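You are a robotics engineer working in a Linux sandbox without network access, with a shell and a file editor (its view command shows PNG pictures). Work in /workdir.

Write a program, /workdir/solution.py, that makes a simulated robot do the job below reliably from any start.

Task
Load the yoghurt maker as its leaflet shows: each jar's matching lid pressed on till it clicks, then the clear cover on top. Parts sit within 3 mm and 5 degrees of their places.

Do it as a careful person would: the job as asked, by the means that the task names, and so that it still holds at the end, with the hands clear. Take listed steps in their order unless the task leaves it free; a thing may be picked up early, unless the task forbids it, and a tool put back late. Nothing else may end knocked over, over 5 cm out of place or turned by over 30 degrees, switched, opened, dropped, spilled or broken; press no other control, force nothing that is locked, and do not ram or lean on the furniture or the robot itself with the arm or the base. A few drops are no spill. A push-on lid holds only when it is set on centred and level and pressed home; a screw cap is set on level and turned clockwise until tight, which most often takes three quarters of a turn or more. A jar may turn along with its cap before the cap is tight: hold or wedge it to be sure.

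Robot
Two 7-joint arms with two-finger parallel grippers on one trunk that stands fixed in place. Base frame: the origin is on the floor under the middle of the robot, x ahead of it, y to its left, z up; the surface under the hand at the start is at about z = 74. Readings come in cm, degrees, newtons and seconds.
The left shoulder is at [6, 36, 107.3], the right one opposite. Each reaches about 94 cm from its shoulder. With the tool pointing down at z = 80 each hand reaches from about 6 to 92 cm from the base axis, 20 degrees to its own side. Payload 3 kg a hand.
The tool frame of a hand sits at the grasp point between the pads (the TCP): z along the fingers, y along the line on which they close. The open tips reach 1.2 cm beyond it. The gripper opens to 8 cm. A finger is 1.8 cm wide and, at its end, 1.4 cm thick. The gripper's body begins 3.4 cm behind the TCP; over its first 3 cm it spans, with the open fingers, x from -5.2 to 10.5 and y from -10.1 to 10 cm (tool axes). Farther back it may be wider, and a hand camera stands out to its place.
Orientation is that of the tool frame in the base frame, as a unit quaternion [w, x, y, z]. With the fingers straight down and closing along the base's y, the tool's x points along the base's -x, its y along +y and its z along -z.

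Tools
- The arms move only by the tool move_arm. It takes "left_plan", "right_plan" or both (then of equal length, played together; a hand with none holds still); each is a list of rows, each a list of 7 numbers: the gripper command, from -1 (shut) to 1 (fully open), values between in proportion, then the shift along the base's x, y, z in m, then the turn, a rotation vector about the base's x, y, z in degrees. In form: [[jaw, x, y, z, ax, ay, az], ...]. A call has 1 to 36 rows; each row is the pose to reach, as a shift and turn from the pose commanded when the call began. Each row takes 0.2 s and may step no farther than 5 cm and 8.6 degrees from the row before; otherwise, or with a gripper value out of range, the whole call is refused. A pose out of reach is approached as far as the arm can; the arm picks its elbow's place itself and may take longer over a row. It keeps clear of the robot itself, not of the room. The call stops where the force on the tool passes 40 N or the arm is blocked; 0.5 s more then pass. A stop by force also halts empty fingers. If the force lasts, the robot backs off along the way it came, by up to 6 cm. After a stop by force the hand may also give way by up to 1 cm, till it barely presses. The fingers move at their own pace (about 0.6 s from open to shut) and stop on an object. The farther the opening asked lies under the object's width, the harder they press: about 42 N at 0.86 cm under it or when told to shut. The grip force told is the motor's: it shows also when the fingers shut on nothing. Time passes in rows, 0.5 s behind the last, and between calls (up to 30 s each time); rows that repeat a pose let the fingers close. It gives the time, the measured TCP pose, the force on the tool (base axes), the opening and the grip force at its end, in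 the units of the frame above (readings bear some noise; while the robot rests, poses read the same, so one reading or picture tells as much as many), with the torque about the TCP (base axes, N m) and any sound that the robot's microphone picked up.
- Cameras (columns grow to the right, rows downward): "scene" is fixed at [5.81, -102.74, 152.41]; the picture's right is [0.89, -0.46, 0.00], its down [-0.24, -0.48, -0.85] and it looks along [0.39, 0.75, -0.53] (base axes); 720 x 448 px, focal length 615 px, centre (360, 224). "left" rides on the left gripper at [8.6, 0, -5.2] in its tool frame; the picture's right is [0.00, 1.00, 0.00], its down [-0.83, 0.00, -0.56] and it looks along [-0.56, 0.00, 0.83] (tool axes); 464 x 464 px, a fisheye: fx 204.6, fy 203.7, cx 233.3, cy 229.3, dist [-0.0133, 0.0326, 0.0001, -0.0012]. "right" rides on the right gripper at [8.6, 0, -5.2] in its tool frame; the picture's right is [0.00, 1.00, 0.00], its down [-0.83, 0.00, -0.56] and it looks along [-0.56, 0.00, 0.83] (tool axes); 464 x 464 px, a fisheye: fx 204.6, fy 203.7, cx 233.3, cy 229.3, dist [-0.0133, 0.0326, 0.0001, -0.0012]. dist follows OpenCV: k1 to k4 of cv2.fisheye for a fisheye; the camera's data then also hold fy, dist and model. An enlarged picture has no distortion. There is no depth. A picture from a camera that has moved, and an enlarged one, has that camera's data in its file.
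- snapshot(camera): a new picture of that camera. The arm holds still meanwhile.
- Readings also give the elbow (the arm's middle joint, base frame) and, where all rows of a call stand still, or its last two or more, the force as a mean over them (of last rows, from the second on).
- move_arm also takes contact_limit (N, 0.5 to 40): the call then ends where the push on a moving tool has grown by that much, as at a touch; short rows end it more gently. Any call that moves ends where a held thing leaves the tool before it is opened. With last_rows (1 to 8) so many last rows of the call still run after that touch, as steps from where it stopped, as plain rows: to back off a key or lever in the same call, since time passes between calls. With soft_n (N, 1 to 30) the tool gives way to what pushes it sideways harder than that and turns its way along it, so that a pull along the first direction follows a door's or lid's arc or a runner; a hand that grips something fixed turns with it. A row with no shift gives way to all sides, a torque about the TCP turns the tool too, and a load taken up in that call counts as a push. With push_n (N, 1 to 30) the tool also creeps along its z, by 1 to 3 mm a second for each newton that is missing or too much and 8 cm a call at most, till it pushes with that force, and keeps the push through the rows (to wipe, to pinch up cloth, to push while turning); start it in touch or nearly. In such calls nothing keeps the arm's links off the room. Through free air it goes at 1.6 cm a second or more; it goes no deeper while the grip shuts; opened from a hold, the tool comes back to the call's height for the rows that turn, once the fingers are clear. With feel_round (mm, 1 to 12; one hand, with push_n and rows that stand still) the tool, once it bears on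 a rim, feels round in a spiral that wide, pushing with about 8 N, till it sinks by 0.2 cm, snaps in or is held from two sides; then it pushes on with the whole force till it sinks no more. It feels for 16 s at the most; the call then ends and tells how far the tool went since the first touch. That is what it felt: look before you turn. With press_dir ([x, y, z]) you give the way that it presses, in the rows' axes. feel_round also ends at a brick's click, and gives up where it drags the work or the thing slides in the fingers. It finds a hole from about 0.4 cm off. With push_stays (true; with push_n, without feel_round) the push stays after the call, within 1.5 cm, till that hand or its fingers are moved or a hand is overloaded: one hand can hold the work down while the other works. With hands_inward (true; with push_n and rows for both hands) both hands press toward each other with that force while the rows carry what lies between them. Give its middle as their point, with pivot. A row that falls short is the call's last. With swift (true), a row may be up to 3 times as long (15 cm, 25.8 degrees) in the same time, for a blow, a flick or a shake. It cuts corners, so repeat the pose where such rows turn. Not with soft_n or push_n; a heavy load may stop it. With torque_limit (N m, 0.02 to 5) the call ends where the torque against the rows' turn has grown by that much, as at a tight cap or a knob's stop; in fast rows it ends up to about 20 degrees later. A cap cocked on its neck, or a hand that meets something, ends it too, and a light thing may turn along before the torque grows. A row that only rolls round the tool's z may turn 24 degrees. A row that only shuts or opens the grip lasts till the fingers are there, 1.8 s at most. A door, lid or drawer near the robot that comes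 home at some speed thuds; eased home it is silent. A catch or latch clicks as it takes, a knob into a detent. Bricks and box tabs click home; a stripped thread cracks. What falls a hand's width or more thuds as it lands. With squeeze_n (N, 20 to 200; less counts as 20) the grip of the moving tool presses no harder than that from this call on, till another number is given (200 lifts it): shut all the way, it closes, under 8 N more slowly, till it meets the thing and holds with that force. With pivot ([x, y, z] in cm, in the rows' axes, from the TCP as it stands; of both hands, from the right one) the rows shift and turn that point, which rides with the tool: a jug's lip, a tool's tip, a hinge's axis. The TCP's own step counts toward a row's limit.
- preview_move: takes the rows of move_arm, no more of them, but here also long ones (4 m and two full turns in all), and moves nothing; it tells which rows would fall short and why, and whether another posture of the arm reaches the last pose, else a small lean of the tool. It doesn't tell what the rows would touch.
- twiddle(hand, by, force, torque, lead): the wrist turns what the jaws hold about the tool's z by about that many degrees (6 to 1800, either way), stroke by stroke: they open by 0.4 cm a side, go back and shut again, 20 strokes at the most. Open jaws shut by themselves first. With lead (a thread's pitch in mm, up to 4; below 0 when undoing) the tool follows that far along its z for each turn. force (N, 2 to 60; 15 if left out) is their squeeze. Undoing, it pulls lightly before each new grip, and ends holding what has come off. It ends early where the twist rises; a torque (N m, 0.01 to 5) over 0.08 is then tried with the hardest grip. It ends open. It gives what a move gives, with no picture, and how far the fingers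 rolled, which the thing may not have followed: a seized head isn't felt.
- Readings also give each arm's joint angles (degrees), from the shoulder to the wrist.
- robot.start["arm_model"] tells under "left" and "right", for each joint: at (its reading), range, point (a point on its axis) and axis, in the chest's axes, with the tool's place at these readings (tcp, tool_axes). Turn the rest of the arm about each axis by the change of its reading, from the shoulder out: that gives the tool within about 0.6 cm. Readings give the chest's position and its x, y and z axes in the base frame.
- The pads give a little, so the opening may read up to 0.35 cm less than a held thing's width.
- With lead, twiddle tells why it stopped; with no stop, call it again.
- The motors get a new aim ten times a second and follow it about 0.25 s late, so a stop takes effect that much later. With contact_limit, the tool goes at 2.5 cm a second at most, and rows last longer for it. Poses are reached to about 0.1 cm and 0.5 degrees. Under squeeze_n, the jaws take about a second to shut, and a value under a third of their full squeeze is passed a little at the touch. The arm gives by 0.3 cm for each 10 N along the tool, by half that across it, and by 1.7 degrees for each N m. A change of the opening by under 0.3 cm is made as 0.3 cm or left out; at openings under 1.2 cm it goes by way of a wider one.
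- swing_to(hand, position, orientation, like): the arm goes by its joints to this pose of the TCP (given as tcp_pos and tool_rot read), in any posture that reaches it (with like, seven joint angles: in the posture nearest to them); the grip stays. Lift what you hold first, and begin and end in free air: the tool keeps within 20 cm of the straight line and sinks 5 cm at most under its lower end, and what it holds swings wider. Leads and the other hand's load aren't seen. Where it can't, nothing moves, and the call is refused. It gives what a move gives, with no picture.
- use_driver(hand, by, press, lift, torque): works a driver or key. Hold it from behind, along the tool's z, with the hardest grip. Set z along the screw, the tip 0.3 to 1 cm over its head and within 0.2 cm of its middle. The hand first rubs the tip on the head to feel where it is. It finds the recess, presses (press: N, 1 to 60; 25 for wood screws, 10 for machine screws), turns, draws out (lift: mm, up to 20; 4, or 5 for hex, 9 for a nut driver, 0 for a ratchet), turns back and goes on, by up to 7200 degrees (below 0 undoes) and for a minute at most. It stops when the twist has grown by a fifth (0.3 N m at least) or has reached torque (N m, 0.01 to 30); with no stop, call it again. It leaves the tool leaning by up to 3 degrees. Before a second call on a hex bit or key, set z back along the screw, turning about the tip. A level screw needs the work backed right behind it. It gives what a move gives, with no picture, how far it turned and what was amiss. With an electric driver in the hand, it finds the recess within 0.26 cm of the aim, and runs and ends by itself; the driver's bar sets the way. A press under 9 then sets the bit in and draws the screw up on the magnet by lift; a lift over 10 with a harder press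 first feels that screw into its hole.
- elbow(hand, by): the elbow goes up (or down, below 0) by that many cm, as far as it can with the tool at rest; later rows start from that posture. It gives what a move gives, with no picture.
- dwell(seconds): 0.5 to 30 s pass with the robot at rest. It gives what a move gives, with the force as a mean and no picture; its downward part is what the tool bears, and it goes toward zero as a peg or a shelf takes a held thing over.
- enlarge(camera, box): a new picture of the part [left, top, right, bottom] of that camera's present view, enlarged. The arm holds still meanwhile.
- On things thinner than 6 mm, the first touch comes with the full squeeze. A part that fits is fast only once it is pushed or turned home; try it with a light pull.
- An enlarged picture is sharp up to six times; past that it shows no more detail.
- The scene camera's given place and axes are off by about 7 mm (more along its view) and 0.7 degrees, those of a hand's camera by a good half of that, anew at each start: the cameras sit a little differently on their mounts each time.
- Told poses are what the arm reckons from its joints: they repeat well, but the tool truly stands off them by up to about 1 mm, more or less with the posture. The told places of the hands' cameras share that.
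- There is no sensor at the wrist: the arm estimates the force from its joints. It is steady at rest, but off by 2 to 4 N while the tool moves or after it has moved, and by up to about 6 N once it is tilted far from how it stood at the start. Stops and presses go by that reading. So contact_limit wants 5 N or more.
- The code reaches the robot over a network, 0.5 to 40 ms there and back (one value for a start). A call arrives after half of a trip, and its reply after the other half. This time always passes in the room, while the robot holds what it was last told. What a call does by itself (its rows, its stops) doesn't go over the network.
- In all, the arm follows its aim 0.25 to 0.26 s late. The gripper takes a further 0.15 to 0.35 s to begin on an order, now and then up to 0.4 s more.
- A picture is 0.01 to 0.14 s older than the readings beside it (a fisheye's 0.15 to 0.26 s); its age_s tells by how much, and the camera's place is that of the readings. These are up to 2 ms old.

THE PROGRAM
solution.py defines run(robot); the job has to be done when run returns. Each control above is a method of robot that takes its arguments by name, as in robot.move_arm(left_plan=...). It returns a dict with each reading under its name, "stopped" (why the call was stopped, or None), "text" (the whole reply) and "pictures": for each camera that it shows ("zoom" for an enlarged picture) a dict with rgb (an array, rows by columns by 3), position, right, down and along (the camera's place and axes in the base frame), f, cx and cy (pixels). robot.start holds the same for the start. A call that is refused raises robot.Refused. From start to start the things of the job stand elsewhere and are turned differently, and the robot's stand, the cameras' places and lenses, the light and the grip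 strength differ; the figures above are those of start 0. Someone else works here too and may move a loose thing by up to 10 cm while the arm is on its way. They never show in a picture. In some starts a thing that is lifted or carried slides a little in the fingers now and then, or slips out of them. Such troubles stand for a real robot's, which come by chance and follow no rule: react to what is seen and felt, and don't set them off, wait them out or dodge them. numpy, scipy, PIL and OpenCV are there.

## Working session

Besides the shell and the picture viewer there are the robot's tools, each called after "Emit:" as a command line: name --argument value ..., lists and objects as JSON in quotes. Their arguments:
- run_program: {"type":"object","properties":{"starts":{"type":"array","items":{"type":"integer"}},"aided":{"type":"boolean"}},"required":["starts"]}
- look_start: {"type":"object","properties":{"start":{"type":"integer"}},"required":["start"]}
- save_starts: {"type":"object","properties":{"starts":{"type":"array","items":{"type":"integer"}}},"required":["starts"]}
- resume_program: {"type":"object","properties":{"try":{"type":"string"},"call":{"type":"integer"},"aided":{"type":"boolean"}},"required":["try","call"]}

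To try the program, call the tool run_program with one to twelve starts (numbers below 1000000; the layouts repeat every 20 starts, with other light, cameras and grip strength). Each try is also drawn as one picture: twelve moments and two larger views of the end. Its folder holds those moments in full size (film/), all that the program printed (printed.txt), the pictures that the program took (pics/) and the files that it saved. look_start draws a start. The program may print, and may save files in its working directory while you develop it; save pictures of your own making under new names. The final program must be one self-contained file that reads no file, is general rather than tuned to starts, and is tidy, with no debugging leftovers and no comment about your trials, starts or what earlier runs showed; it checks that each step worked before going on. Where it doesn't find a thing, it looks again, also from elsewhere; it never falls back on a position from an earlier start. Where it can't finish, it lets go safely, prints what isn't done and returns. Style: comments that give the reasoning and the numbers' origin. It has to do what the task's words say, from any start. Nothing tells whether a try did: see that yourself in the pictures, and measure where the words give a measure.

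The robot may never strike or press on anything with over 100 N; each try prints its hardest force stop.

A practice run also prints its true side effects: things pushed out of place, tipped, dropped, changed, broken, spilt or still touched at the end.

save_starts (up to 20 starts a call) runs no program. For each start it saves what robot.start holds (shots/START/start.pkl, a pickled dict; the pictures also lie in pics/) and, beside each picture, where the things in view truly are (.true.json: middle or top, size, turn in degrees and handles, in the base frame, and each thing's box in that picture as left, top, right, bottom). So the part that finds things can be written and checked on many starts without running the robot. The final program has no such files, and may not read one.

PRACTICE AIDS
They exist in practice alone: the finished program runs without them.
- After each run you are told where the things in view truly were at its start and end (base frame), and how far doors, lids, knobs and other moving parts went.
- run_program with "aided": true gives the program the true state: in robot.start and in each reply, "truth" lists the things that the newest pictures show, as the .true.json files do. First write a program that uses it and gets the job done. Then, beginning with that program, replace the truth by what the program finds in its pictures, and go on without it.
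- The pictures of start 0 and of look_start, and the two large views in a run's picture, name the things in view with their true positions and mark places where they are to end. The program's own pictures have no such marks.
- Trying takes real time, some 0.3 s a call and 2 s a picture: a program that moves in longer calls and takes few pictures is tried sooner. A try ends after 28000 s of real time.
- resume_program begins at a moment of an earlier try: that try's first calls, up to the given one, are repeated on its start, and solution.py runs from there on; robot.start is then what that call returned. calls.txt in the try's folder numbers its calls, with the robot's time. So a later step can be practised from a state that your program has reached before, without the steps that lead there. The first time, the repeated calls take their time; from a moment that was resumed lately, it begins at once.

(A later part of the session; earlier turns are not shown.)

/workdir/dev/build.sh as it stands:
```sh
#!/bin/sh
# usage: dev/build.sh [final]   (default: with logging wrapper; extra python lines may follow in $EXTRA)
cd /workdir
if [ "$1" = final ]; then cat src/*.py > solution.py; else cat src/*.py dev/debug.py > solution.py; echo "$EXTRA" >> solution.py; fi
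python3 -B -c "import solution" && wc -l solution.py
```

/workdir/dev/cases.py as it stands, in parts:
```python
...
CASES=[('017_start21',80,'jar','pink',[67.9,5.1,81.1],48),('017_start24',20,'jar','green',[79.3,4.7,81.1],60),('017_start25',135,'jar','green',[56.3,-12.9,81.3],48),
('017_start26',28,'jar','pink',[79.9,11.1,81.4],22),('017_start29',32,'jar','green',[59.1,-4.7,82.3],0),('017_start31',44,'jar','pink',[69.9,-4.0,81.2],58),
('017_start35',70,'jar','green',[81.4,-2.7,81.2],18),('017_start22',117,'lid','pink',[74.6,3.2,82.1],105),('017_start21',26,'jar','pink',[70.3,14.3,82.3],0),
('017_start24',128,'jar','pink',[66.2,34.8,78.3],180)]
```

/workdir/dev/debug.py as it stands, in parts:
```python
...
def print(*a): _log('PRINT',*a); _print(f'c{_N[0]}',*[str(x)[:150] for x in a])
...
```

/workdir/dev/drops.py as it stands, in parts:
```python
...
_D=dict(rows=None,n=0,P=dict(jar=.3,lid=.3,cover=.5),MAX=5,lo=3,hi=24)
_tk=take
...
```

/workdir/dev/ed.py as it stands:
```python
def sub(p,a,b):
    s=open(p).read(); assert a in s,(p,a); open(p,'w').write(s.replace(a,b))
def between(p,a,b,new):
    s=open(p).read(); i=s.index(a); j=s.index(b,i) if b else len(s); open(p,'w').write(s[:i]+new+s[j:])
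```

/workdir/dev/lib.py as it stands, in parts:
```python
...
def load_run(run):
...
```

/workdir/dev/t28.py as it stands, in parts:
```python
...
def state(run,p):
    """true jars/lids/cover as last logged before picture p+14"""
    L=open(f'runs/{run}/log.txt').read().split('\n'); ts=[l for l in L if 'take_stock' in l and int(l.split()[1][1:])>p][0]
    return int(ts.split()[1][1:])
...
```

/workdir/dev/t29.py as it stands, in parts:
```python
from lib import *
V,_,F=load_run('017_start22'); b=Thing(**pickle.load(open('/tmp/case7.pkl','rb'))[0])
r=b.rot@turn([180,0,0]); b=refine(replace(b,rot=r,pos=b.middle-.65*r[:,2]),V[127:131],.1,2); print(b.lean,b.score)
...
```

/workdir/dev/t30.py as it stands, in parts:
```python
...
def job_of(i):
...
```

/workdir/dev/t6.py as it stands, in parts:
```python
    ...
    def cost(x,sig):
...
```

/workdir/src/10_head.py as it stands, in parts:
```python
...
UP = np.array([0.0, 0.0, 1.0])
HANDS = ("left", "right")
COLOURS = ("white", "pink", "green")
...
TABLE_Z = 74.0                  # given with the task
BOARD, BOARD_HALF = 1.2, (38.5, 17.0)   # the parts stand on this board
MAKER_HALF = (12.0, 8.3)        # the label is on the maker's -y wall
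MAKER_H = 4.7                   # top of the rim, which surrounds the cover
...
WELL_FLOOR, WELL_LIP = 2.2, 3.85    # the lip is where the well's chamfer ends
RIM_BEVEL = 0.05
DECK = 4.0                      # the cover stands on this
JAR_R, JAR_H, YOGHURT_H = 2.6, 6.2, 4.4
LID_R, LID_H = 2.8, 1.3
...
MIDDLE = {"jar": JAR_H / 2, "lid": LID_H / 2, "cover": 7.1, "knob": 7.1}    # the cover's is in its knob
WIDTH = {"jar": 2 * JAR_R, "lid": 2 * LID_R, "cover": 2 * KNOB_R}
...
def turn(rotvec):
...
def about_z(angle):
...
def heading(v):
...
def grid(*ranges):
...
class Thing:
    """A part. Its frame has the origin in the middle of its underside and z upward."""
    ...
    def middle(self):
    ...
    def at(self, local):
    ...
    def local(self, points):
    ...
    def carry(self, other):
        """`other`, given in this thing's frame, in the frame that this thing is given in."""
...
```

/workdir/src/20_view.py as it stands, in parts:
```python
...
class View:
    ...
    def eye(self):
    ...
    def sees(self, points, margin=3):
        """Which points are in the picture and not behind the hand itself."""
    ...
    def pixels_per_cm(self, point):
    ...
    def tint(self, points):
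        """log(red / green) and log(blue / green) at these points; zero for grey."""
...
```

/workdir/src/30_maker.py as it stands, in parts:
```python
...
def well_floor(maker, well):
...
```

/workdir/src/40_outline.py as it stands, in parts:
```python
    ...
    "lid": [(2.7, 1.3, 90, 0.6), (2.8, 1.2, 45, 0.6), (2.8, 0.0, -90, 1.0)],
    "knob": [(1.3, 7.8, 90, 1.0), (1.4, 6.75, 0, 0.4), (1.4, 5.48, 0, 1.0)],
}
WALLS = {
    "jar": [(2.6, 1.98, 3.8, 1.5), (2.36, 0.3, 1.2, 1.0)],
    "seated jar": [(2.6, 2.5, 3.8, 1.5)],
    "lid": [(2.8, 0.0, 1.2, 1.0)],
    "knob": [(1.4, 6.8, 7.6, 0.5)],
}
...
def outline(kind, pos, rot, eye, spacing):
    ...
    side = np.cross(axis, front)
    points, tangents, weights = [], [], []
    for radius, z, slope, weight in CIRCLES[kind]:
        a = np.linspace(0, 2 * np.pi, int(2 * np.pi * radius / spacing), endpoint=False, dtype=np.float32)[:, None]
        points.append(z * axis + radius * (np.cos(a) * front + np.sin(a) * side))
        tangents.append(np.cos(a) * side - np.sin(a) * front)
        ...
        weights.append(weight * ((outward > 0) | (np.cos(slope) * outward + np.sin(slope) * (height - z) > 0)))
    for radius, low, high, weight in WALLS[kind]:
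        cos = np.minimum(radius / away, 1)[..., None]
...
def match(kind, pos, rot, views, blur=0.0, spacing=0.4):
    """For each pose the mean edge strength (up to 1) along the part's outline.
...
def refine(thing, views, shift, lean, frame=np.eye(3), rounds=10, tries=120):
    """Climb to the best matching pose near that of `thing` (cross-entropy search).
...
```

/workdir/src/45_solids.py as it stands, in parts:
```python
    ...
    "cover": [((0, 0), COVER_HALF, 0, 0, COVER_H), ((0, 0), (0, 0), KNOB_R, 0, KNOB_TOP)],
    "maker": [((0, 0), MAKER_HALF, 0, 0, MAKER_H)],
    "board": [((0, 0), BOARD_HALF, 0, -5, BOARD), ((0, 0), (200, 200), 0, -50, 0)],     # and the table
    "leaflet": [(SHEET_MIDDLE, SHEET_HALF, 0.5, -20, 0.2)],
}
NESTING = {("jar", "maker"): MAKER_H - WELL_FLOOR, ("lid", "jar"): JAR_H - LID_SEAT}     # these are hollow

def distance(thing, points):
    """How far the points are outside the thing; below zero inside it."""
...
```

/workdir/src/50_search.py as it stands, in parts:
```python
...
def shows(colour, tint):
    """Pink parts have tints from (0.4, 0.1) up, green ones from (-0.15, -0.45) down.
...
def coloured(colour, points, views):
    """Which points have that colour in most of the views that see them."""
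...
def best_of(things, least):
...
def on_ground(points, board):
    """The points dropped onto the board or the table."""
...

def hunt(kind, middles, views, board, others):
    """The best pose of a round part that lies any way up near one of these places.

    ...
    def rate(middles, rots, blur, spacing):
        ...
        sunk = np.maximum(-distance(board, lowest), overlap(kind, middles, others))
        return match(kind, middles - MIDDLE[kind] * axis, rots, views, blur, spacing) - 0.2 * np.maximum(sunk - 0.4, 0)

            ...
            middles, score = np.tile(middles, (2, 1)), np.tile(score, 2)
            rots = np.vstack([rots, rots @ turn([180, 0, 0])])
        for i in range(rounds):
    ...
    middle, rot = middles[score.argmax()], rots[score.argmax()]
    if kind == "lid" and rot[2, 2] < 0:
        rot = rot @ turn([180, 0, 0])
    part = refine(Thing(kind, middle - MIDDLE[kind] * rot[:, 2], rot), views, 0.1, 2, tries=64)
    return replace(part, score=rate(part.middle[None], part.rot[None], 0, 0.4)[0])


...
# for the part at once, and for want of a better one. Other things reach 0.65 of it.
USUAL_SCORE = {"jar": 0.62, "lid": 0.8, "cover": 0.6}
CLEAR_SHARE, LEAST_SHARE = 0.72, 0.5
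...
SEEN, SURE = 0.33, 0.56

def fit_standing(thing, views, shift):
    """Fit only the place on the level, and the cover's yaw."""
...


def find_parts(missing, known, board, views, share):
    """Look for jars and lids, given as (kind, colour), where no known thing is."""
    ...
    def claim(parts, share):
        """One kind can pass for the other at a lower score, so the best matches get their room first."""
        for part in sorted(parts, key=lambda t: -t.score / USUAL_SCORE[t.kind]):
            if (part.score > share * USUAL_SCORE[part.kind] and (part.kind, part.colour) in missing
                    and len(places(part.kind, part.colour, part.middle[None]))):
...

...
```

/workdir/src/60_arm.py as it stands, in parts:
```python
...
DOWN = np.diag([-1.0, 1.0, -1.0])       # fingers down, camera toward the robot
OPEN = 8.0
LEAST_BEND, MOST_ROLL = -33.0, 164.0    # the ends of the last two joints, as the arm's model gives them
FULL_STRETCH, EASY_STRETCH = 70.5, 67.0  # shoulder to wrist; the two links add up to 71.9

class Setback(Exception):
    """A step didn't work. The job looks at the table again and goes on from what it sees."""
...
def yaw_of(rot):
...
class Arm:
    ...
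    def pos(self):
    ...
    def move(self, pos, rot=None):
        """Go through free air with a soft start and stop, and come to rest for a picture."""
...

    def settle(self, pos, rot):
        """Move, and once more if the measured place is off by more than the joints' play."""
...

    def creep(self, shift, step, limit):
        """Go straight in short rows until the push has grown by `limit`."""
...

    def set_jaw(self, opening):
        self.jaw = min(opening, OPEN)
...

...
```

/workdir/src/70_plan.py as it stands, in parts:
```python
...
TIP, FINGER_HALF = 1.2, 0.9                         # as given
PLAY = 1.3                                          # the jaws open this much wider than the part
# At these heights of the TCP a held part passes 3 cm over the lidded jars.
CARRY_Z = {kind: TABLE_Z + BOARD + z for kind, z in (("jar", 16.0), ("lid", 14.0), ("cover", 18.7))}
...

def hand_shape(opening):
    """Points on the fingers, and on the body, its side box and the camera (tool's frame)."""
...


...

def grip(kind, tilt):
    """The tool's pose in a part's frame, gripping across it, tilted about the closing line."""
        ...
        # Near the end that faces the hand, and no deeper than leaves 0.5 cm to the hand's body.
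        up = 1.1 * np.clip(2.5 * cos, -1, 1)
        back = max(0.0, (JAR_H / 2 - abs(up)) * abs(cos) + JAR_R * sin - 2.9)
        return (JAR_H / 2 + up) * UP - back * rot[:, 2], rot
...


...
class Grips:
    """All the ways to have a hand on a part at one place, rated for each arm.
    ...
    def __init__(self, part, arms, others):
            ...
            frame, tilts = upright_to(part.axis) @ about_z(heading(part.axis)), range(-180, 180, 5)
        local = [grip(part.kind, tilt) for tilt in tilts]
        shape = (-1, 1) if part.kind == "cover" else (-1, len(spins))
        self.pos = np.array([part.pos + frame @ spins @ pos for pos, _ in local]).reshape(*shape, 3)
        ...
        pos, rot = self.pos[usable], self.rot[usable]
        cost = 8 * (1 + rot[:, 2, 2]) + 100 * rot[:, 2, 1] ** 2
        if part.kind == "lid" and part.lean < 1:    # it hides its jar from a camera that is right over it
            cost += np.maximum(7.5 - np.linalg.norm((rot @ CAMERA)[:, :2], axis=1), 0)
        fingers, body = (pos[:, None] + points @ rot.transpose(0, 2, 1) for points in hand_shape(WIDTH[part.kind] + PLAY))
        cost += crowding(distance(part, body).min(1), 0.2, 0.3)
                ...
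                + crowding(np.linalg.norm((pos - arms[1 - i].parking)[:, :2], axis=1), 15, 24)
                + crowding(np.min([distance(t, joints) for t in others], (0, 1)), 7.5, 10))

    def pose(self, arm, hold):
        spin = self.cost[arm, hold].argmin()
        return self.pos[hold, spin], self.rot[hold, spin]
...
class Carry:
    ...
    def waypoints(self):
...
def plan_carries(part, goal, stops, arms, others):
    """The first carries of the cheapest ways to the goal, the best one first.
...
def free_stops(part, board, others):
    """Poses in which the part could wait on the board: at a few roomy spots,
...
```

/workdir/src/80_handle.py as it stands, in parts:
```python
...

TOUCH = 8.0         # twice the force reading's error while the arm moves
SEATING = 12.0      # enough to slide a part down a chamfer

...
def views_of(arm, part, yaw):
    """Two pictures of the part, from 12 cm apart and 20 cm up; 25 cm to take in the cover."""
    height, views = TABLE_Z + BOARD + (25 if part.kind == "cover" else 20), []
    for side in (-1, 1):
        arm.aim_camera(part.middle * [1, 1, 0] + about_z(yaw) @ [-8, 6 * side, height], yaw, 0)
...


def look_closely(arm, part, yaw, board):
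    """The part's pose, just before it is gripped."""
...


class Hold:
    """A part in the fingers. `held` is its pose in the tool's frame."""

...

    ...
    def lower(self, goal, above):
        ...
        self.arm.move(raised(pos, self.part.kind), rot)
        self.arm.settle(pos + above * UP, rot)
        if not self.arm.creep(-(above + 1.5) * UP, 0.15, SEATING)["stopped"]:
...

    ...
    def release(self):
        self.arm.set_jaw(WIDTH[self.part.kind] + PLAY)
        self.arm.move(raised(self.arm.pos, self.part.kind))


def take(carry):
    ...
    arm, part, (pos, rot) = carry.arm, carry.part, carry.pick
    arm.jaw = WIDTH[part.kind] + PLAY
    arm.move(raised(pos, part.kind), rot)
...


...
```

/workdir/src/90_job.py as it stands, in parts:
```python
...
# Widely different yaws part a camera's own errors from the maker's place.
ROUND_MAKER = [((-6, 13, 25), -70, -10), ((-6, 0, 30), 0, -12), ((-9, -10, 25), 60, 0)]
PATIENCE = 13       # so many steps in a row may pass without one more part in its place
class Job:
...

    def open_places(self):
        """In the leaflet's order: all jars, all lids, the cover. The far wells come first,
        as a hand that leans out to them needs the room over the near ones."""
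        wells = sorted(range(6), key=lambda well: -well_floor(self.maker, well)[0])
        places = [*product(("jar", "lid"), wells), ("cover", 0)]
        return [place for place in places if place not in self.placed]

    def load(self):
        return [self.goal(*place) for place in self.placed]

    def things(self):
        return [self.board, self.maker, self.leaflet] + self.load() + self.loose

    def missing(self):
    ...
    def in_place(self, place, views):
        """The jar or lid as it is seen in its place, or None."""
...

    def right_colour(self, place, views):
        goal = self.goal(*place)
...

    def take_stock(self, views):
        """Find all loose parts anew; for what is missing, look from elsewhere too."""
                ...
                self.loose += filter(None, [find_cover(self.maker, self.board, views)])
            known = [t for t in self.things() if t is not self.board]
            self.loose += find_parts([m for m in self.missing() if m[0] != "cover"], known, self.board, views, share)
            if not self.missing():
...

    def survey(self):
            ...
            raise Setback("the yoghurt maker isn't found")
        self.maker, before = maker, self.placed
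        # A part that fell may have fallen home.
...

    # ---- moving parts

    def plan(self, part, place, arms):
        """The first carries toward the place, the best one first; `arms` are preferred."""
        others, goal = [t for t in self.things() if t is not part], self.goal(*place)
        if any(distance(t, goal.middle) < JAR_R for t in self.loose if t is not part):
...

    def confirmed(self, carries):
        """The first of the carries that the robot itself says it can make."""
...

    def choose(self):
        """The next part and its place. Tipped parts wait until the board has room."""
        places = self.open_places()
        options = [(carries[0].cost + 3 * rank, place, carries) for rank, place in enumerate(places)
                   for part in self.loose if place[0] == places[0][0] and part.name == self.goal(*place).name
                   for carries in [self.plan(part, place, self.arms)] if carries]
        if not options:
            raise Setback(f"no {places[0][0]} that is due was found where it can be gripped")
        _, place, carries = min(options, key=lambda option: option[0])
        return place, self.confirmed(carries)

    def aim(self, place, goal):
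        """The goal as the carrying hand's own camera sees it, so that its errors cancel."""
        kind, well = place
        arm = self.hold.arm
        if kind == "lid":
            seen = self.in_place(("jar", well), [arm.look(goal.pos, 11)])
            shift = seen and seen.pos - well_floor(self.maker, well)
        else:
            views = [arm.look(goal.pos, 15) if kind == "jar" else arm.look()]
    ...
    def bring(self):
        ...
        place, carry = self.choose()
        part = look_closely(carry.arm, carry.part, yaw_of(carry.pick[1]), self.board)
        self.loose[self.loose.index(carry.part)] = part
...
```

```bash
cd /workdir && cat > /tmp/e5.py <<'EOF'
import sys; sys.path.insert(0,'dev')
from ed import *
p='src/10_head.py'
sub(p,'RIM_BEVEL = 0.05\n','RIM, RIM_BEVEL = 0.7, 0.05\n')
p='src/45_solids.py'
sub(p,'''    "maker": [((0, 0), MAKER_HALF, 0, 0, MAKER_H)],
''','''    "maker": [((0, 0), MAKER_HALF, 0, 0, DECK)] + [
        (side * np.subtract(MAKER_HALF, RIM / 2), np.where(side, RIM / 2, MAKER_HALF), 0, 0, MAKER_H)
        for side in np.vstack([np.eye(2), -np.eye(2)])],
''')
sub(p,'("jar", "maker"): MAKER_H - WELL_FLOOR','("jar", "maker"): DECK - WELL_FLOOR')
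p='src/40_outline.py'
sub(p,'''    "knob": [(1.3, 7.8''','''    "mouth": [(2.5, 0.0, -90, 1.0)],                            # a lid's
    "knob": [(1.3, 7.8''')
sub(p,'in WALLS[kind]:','in WALLS.get(kind, []):')
p='src/50_search.py'
sub(p,'- 0.2 * np.maximum(sunk - 0.4, 0)','- 0.6 * np.maximum(sunk - 0.4, 0) ** 2')
sub(p,'''    if kind == "lid" and rot[2, 2] < 0:
        rot = rot @ turn([180, 0, 0])
    part = refine''','''    if kind == "lid" and rot[2, 2] < 0:     # only a close look tells whether it is upside down
        rot = rot @ OVER
    part = refine''')
sub(p,'rots @ turn([180, 0, 0])','rots @ OVER')
sub(p,'''def hunt(kind''','''def right_side_up(lid, views):
    """A lid's outline is the same from both sides, but for the inner edge of its mouth."""
    def mouth(t):
        return sum(match("mouth", t.pos[None], t.rot[None], [v], 0.04)[0] - 0.25
                   for v in views if t.local(v.eye)[2] < 0)

    return max(lid, replace(lid, pos=lid.at(LID_H * UP), rot=lid.rot @ OVER), key=mouth)


def hunt(kind''')
sub('src/10_head.py','''HANDS = (''','''OVER = np.diag([1.0, -1.0, -1.0])       # turns a thing upside down
HANDS = (''')
sub(p,'''USUAL_SCORE = {"jar": 0.62, "lid": 0.8, "cover": 0.6}''','''USUAL_SCORE = {"jar": 0.62, "white jar": 0.54, "lid": 0.8, "cover": 0.6}''')
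sub(p,'''def fit_standing''','''def merit(part):
    return part.score / USUAL_SCORE.get(part.name, USUAL_SCORE[part.kind])


def fit_standing''')
sub(p,'''        for part in sorted(parts, key=lambda t: -t.score / USUAL_SCORE[t.kind]):
            if (part.score > share * USUAL_SCORE[part.kind] and''','''        for part in sorted(parts, key=merit, reverse=True):
            if (merit(part) > share and''')

p='src/60_arm.py'
between(p,'    def settle(self','    def creep','')
sub(p,'''    def set_jaw(self''','''    def sink(self, pos, rot):
        """Go down to hover over the work, ready to stop at anything that was overlooked."""
        if self.creep(pos - self.pos, 0.5, TOUCH)["stopped"]:
            raise Setback(f"the {self.side} hand was stopped on its way down")
        self.move(pos, rot)         # takes out the joints' play
        if np.linalg.norm(self.pos - pos) > 0.3:
            raise Setback(f"the {self.side} hand falls short of its aim")

    def set_jaw(self''')
sub(p,'''OPEN = 8.0
''','''OPEN = 8.0
TOUCH = 8.0                             # twice the force reading's error while the arm moves
''')

p='src/70_plan.py'
sub(p,'''PLAY = 1.3                                          # the jaws open this much wider than the part
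''','')
sub(p,'''def hand_shape(''','''def aloft(part):
    """Whether a part is in or on something other than the board or the table."""
    return part.middle[2] > TABLE_Z + BOARD + max(MIDDLE[part.kind], WIDTH[part.kind] / 2) + 1.2


def opening_for(part):
    """The fingers pass a part at 0.65 cm a side, or at 0.4 cm among the jars in the maker."""
    return WIDTH[part.kind] + (0.8 if aloft(part) and part.kind != "cover" else 1.3)


def hand_shape(''')
sub(p,'hand_shape(WIDTH[part.kind] + PLAY)','hand_shape(opening_for(part))')

p='src/80_handle.py'
sub(p,'''TOUCH = 8.0         # twice the force reading's error while the arm moves
''','')
sub(p,'''    height, views = TABLE_Z + BOARD + (25 if part.kind == "cover" else 20), []
''','''    height, views = max(TABLE_Z + BOARD + (25 if part.kind == "cover" else 20), part.middle[2] + 13), []
''')
between(p,'def look_closely','class Hold','''def look_closely(arm, part, yaw, board, others):
    """The part's pose, just before it is gripped."""
    views = views_of(arm, part, yaw)
    if not any(coloured(part.colour or "blue", part.middle[None], [view])[0] for view in views):
        raise Setback(f"the {part.name} isn't where it was")
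    level = about_z(heading(part.rot[:, 0]))
    standing = fit_standing(replace(part, pos=on_ground(part.middle, board), rot=level), views, 0.25)
    free = refine(part, views, 0.2, 3)
    if part.kind != "cover" and (standing.score < SURE or part.lean > 5):
        near = part.middle + grid(*[[-1.1, 0, 1.1]] * 3)
        free = best_of([free, replace(hunt(part.kind, near, views, board, others), colour=part.colour)], -1)
    # A free fit always gains a little, but is less sure than one that stands on the known level.
    seen = standing if standing.score > free.score - 0.08 else free
    if seen.score < SEEN:
        raise Setback(f"the {part.name} isn't where it was")
    return right_side_up(seen, views) if part.kind == "lid" else seen


''')
sub(p,'self.arm.settle(pos + above * UP, rot)','self.arm.sink(pos + above * UP, rot)')
sub(p,'arm.settle(pos + above * UP, rot)','arm.sink(pos + above * UP, rot)')
sub(p,'self.arm.set_jaw(WIDTH[self.part.kind] + PLAY)','self.arm.set_jaw(opening_for(self.now))')
sub(p,'arm.jaw = WIDTH[part.kind] + PLAY','arm.jaw = opening_for(part)')

p='src/90_job.py'
sub(p,'((-9, -10, 25), 60, 0)','((-9, -10, 27), 60, 0)')
sub(p,'''    def things(self):
        return [self.board, self.maker, self.leaflet] + self.load() + self.loose
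''','''    def things(self, *but):
        return [t for t in [self.board, self.maker, self.leaflet] + self.load() + self.loose if t not in but]
''')
sub(p,'''            known = [t for t in self.things() if t is not self.board]
            self.loose += find_parts([m for m in self.missing() if m[0] != "cover"], known, self.board, views, share)''','''            wanted = [(kind, colour) for kind, colour in self.missing() if kind != "cover"]
            self.loose += find_parts(wanted, self.things(self.board), self.board, views, share)''')
sub(p,'others, goal = [t for t in self.things() if t is not part], self.goal(*place)','others, goal = self.things(part), self.goal(*place)')
sub(p,'yaw_of(carry.pick[1]), self.board)','yaw_of(carry.pick[1]), self.board,\n                            self.things(self.board, carry.part))')
between(p,'    def right_colour','    def take_stock','''    def is_placed(self, place, views):
        """Whether the place holds its part: one that was put there, or one that fell home."""
        goal = self.goal(*place)
        top = goal.at((YOGHURT_H if goal.kind == "jar" else LID_H) * UP + grid([0, -1.4, 1.4], [0, -1.4, 1.4], [0]))
        if place not in self.placed:
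            return self.in_place(place, views) and coloured(goal.colour, top, views)[0]
        if goal.kind == "jar":      # what lies on it may hide it; it is gone only if the maker shows instead
            return np.mean([shows("blue", view.tint(top)) & view.sees(top) for view in views]) < 0.25
        return place[1] in self.clicked or self.in_place(place, views)

''')
between(p,'        self.maker, before = maker, self.placed','    # ---- moving parts','''        self.maker = maker
        self.placed = {place for place in product(("jar", "lid"), range(6)) if self.is_placed(place, close)}
        self.take_stock(views + close)

''')
between(p,'    def choose(self):','    def aim(self','''    def choose(self):
        """The next part and its place. What fell on the maker comes first. Then the far wells do,
        as a hand that leans out to them needs the room over the near ones. A part that would be
        carried over others waits for them to go, and so does one that is hard to grip."""
        places, options = self.open_places(), []
        for place, part in product(places, self.loose):
            goal = self.goal(*place)
            if place[0] == places[0][0] and part.name == goal.name:
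                track = np.linspace(part.middle, np.where(UP > 0, part.middle, goal.pos), 30)
                under = sum(distance(t, track).min() < JAR_R for t in self.loose if t is not part)
                carries = self.plan(part, place, self.arms)
                if carries:
                    options.append((carries[0].cost + 4 * under - 1.5 * goal.pos[0] - 60 * aloft(part), place, carries))
        if not options:
            raise Setback(f"no {places[0][0]} that is due was found where it can be gripped")
        _, place, carries = min(options, key=lambda option: option[0])
        return place, self.confirmed(carries)

''')
between(p,'    def open_places','    def load','''    def open_places(self):
        """In the leaflet's order: all jars, all lids, the cover."""
        return [place for place in [*product(("jar", "lid"), range(6)), ("cover", 0)] if place not in self.placed]

''')
EOF
python3 /tmp/e5.py; cat > dev/t32.py <<'EOF'
# mouth score on the closed face of upright lids (should be low); blue share over wells
from lib import *
import re
S=[]
for run in sorted(glob.glob('runs/016_start*')):
    V,m,(mk,b,lf)=load_run(run[5:]); o=[]
    for l in open(f'{run}/log.txt'):
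        g=re.match(r'c\d+ p(\d+) t\d+ look_closely <(\w+) lid \[([^\]]*)\] lean 0.0',l)
        if g:
            vs=V[int(g[1])-2:int(g[1])]; t=Thing('lid',np.array(g[3].split(),float)+LID_H*UP,OVER)
            o.append(np.mean([match('mouth',t.pos[None],t.rot[None],[v],0.04)[0] for v in vs])); px=vs[0].pixels_per_cm(t.pos)
    print(run,np.array(o),round(px))
V,_,F=load_run('017_start22'); b=Thing(**pickle.load(open('/tmp/case7.pkl','rb'))[0]); b=refine(b,V[127:131],.1,2); t=replace(b,pos=b.at(LID_H*UP),rot=b.rot@OVER)
print([round(match('mouth',t.pos[None],t.rot[None],[v],0.04)[0],2) for v in V[127:131] if t.local(v.eye)[2]<0],right_side_up(b,V[127:131]).lean)
from cases import *
for run,p,*_ in CASES[:8]+[('017_start34',144)]:
    V,_,F=load_run(run); vs=V[p+10:p+14]; o=[]
    for w in range(6):
        top=well_floor(F[0],w)+YOGHURT_H*UP+grid([0,-1.4,1.4],[0,-1.4,1.4],[0]); o.append(np.mean([shows('blue',v.tint(top))&v.sees(top) for v in vs]))
    print(run,np.array(o))
EOF
timeout 500 python3 dev/t32.py; timeout 100 python3 dev/t30.py | head -15
```

```text
runs/016_start0 [0.01 0.05 0.05 0.01 0.05 0.02] 17
runs/016_start10 [0.02 0.05 0.03 0.02 0.02] 20
runs/016_start12 [0.03 0.03 0.03 0.06] 20
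runs/016_start15 [0.04 0.04 0.03 0.04 0.02 0.01] 19
runs/016_start16 [0.01 0.01 0.04 0.01 0.02] 20
runs/016_start17 [0.01 0.02 0.01] 19
runs/016_start18 [0.02 0.02 0.03 0.04 0.01 0.01] 17
runs/016_start19 [0.03 0.04 0.01 0.05 0.01] 19
runs/016_start3 [0.05 0.03 0.04 0.02 0.02] 19
runs/016_start6 [0.07 0.03 0.01 0.05 0.04 0.02] 20
runs/016_start7 [0.02 0.02 0.05 0.01 0.02 0.05] 19
runs/016_start8 [0.04 0.01 0.01 0.06 0.03 0.  ] 19
[np.float64(0.45), np.float64(0.48), np.float64(0.4)] 103.92160150418569
017_start21 [0.53 0.   0.06 0.   0.   0.  ]
017_start24 [0.61 0.67 0.56 0.83 0.61 0.  ]
017_start25 [0. 0. 0. 0. 0. 0.]
017_start26 [0.67 0.67 0.58 0.03 0.64 0.  ]
017_start29 [0.25 0.   0.33 0.   0.5  0.69]
017_start31 [0.08 0.06 0.03 0.03 0.53 0.  ]
017_start35 [0. 0. 0. 0. 0. 0.]
017_start22 [0. 0. 0. 0. 0. 0.]
017_start34 [0. 0. 0. 0. 0. 0.]
0 ('jar', 2) pink jar r 71/11/-0>160/-35/0 to [68.13  6.26 80.57] lean 0 c3
1 ('jar', 4) green jar l -41/9/0>90/-20/0 to [51.49 42.2  77.8 ] lean 90 c22
1 ('jar', 5) green jar l -41/9/0>90/-20/0 to [51.49 42.2  77.8 ] lean 90 c22
2 ('jar', 4) None
3 ('jar', 2) pink jar l -102/-6/4>-20/15/0 to [72.78 10.04 80.5 ] lean 0 c2
3 ('jar', 3) pink jar l -102/-6/4>-20/15/0 to [80.06 11.82 80.5 ] lean 0 c2
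4 ('jar', 4) green jar r 27/-9/-0>40/-10/0 to [ 59.4  -16.9   80.54] lean 0 c0
4 ('jar', 5) green jar r 27/6/-0>50/5/0 to [ 66.88 -17.45  80.54] lean 0 c1
5 ('jar', 2) pink jar l -105/-13/0>30/45/0 to [69.95 -3.3  80.56] lean 0 c5
6 ('jar', 4) green jar r 45/28/3>90/45/0 to [80.91 -3.16 80.52] lean 0 c9
7 ('lid', 2) pink lid r 87/19/10>45/5/0 to [50.7   0.23 78.  ] lean 90 c29
7 ('lid', 3) pink lid r 87/19/10>45/5/0 to [50.7   0.23 78.  ] lean 90 c29
8 ('jar', 2) pink jar l -12/1/0>-20/-0/0 to [68.14  6.24 80.57] lean 0 c0
8 ('jar', 3) pink jar l -12/6/0>-30/5/0 to [75.54  7.44 80.57] lean 0 c0
board 180 [-180 -175 -170 -165 -160 -155 -150  125  130  135  140  145  150  155  160  165  170  175]
```

```bash
cd /workdir && python3 - <<'EOF'
import sys; sys.path.insert(0,'dev')
from ed import *
sub('src/50_search.py','[v], 0.04)[0] - 0.25\n','[v], 0.04)[0] - 0.18   # 0.45 against 0.05\n')
EOF
cat > dev/t33.py <<'EOF'
# how many fallen poses can be gripped at all
from t30 import *
import lib
src=open('src/70_plan.py').read()
for lim in (0.2,0.45,0.65):
    exec(src.replace('< 0.2)',f'< {lim})').replace('100 * rot','30 * rot'),lib.__dict__); rng=np.random.default_rng(1); res={}
    j,b=job_of(2); j.loose.remove(b)
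    for n in range(150):
        order=sorted(range(6),key=lambda w:-well_floor(j.maker,w)[0]); k=rng.integers(6); w=order[rng.integers(k,6)]; j.placed={('jar',x) for x in order[:k]}
        lean,off,z=[(20,.7,81.3),(48,1.2,81.3),(60,1.,81.15),(0,3,82.3)][rng.integers(4)]; az=about_z(rng.uniform(0,360)); r=az@turn([0,lean,0])
        m=well_floor(j.maker,w)*[1,1,0]+az@[off,0,z]; t=Thing('jar',m-3.1*r[:,2],r,j.colours[w])
        surf=t.at(np.array([about_z(a)@[2.6,0,h] for a in range(0,360,30) for h in(3,4.6,6.2)]))
        if any(distance(o,surf).min()<-.05 for o in j.load()): continue
        res.setdefault(lean,[]).append(np.isfinite(lib.Grips(t,j.arms,j.things()).cost).any())
    print(lim,{k:f'{sum(v)}/{len(v)}' for k,v in sorted(res.items())})
EOF
timeout 500 python3 dev/t33.py
```

```text
0.2 {0: '30/30', 20: '44/44', 48: '30/34', 60: '25/29'}
0.45 {0: '30/30', 20: '44/44', 48: '33/34', 60: '25/29'}
0.65 {0: '30/30', 20: '44/44', 48: '33/34', 60: '25/29'}
```

```bash
cd /workdir && sed -e 's/^for lim in (0.2,0.45,0.65):/for lim,up,bk in ((.2,1.1,.7),(.2,2.0,.7),(.2,2.0,0),(.35,1.1,.7),(.35,1.5,.5)):/' -e "s/exec(src.replace/exec(src.replace('up = 1.1',f'up = {up}').replace('back = max(0.0',f'back = max({bk}').replace/" -e 's/print(lim,/print(lim,up,bk,/' dev/t33.py > dev/t34.py; timeout 500 python3 dev/t34.py
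```

```text
0.2 1.1 0.7 {0: '30/30', 20: '44/44', 48: '34/34', 60: '29/29'}
0.2 2.0 0.7 {0: '30/30', 20: '44/44', 48: '33/34', 60: '29/29'}
0.2 2.0 0 {0: '30/30', 20: '44/44', 48: '31/34', 60: '25/29'}
0.35 1.1 0.7 {0: '30/30', 20: '44/44', 48: '34/34', 60: '29/29'}
0.35 1.5 0.5 {0: '30/30', 20: '44/44', 48: '34/34', 60: '28/29'}
```

```bash
cd /workdir && python3 - <<'EOF'
import sys; sys.path.insert(0,'dev')
from ed import *
p='src/70_plan.py'
sub(p,'def grip(kind, tilt):','def grip(kind, tilt, shallow):')
sub(p,'''        up = 1.1 * np.clip(2.5 * cos, -1, 1)
        back = max(0.0,''','''        # In a shallow grip, for want of room, the fingertips pass its axis by just 0.5 cm.
        up = 1.1 * np.clip(2.5 * cos, -1, 1)
        back = max(shallow * (TIP - 0.5),''')
sub(p,'''        local = [grip(part.kind, tilt) for tilt in tilts]
''','''        local = [grip(part.kind, tilt, shallow) for tilt in tilts for shallow in range(1 + (part.kind == "jar"))]
''')
sub(p,'''(0, 1)), 7.5, 10))
''','''(0, 1)), 7.5, 10))
        if part.kind == "jar":
            self.cost[:, 1::2] += 2.5       # the shallow holds
''')
EOF
cat >> dev/drops.py <<'EOF'
_D.update(P=dict(jar=.25,lid=.4,cover=.6),MAX=4,lo=6,hi=15)
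_gb=Job.get_bearings
def _gb2(s):
    _gb(s)
    if not _D.get('FLIP'): return
    r=np.random.default_rng(int(s.arms[0].first_view.rgb.sum())%100000)
    if r.random()>_D['FLIP']: return
    cs=[]
    for part in [t for t in s.loose if t.kind=='lid' and t.colour==COLOURS[int(s.maker.pos[0]*10)%3]]:
        spot=free_stops(part,s.board,s.things(part))[0].pos
        for yaw in range(0,360,45):
            rot=about_z(yaw)@turn([0,110,0]); cs+=plan_carries(part,replace(part,rot=rot,pos=spot+5.5*UP),[],s.arms,s.things(part))[:3]
    c=s.confirmed(sorted(cs,key=lambda c:c.cost)); h=_tk(c)
    for p in c.waypoints()[2:]: c.arm.move(*p)
    h.release(); raise Setback('DROP flip')
Job.get_bearings=_gb2
EOF
EXTRA="$(cat dev/drops.py)
PATIENCE=8; _D['FLIP']=0.5" dev/build.sh; timeout 300 python3 dev/t11.py "[3,7,12,18,11]"
```

```text
1691 solution.py
20.697174999999998 8.799400378399374 (array([ 55.36,  23.35, 129.65]), np.float64(55.65287558366168), np.float64(14.347820058688228)) (array([ 42.59, -26.29, 131.78]), np.float64(45.10396143054512), np.float64(-14.884765182661042))
3 2s wJ:l 10/9>0/-10 c21 STOP90 | cC:r -25/-0>67/-0 c0
7 2s wJ:l -1/29>45/30 c24 STOP90 | cC:r 15/-0>15/-0 c0
12 2s wJ:l -6/24>45/25 c21 STOP90 | cC:r 18/-0>18/-0 c0
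18 3s gJ:l 2/-1>0/-0 c18 STOP90 | cC:l -33/-0>-40/-0 c0
11 2s cC:r 17/5>17/5 c0
```

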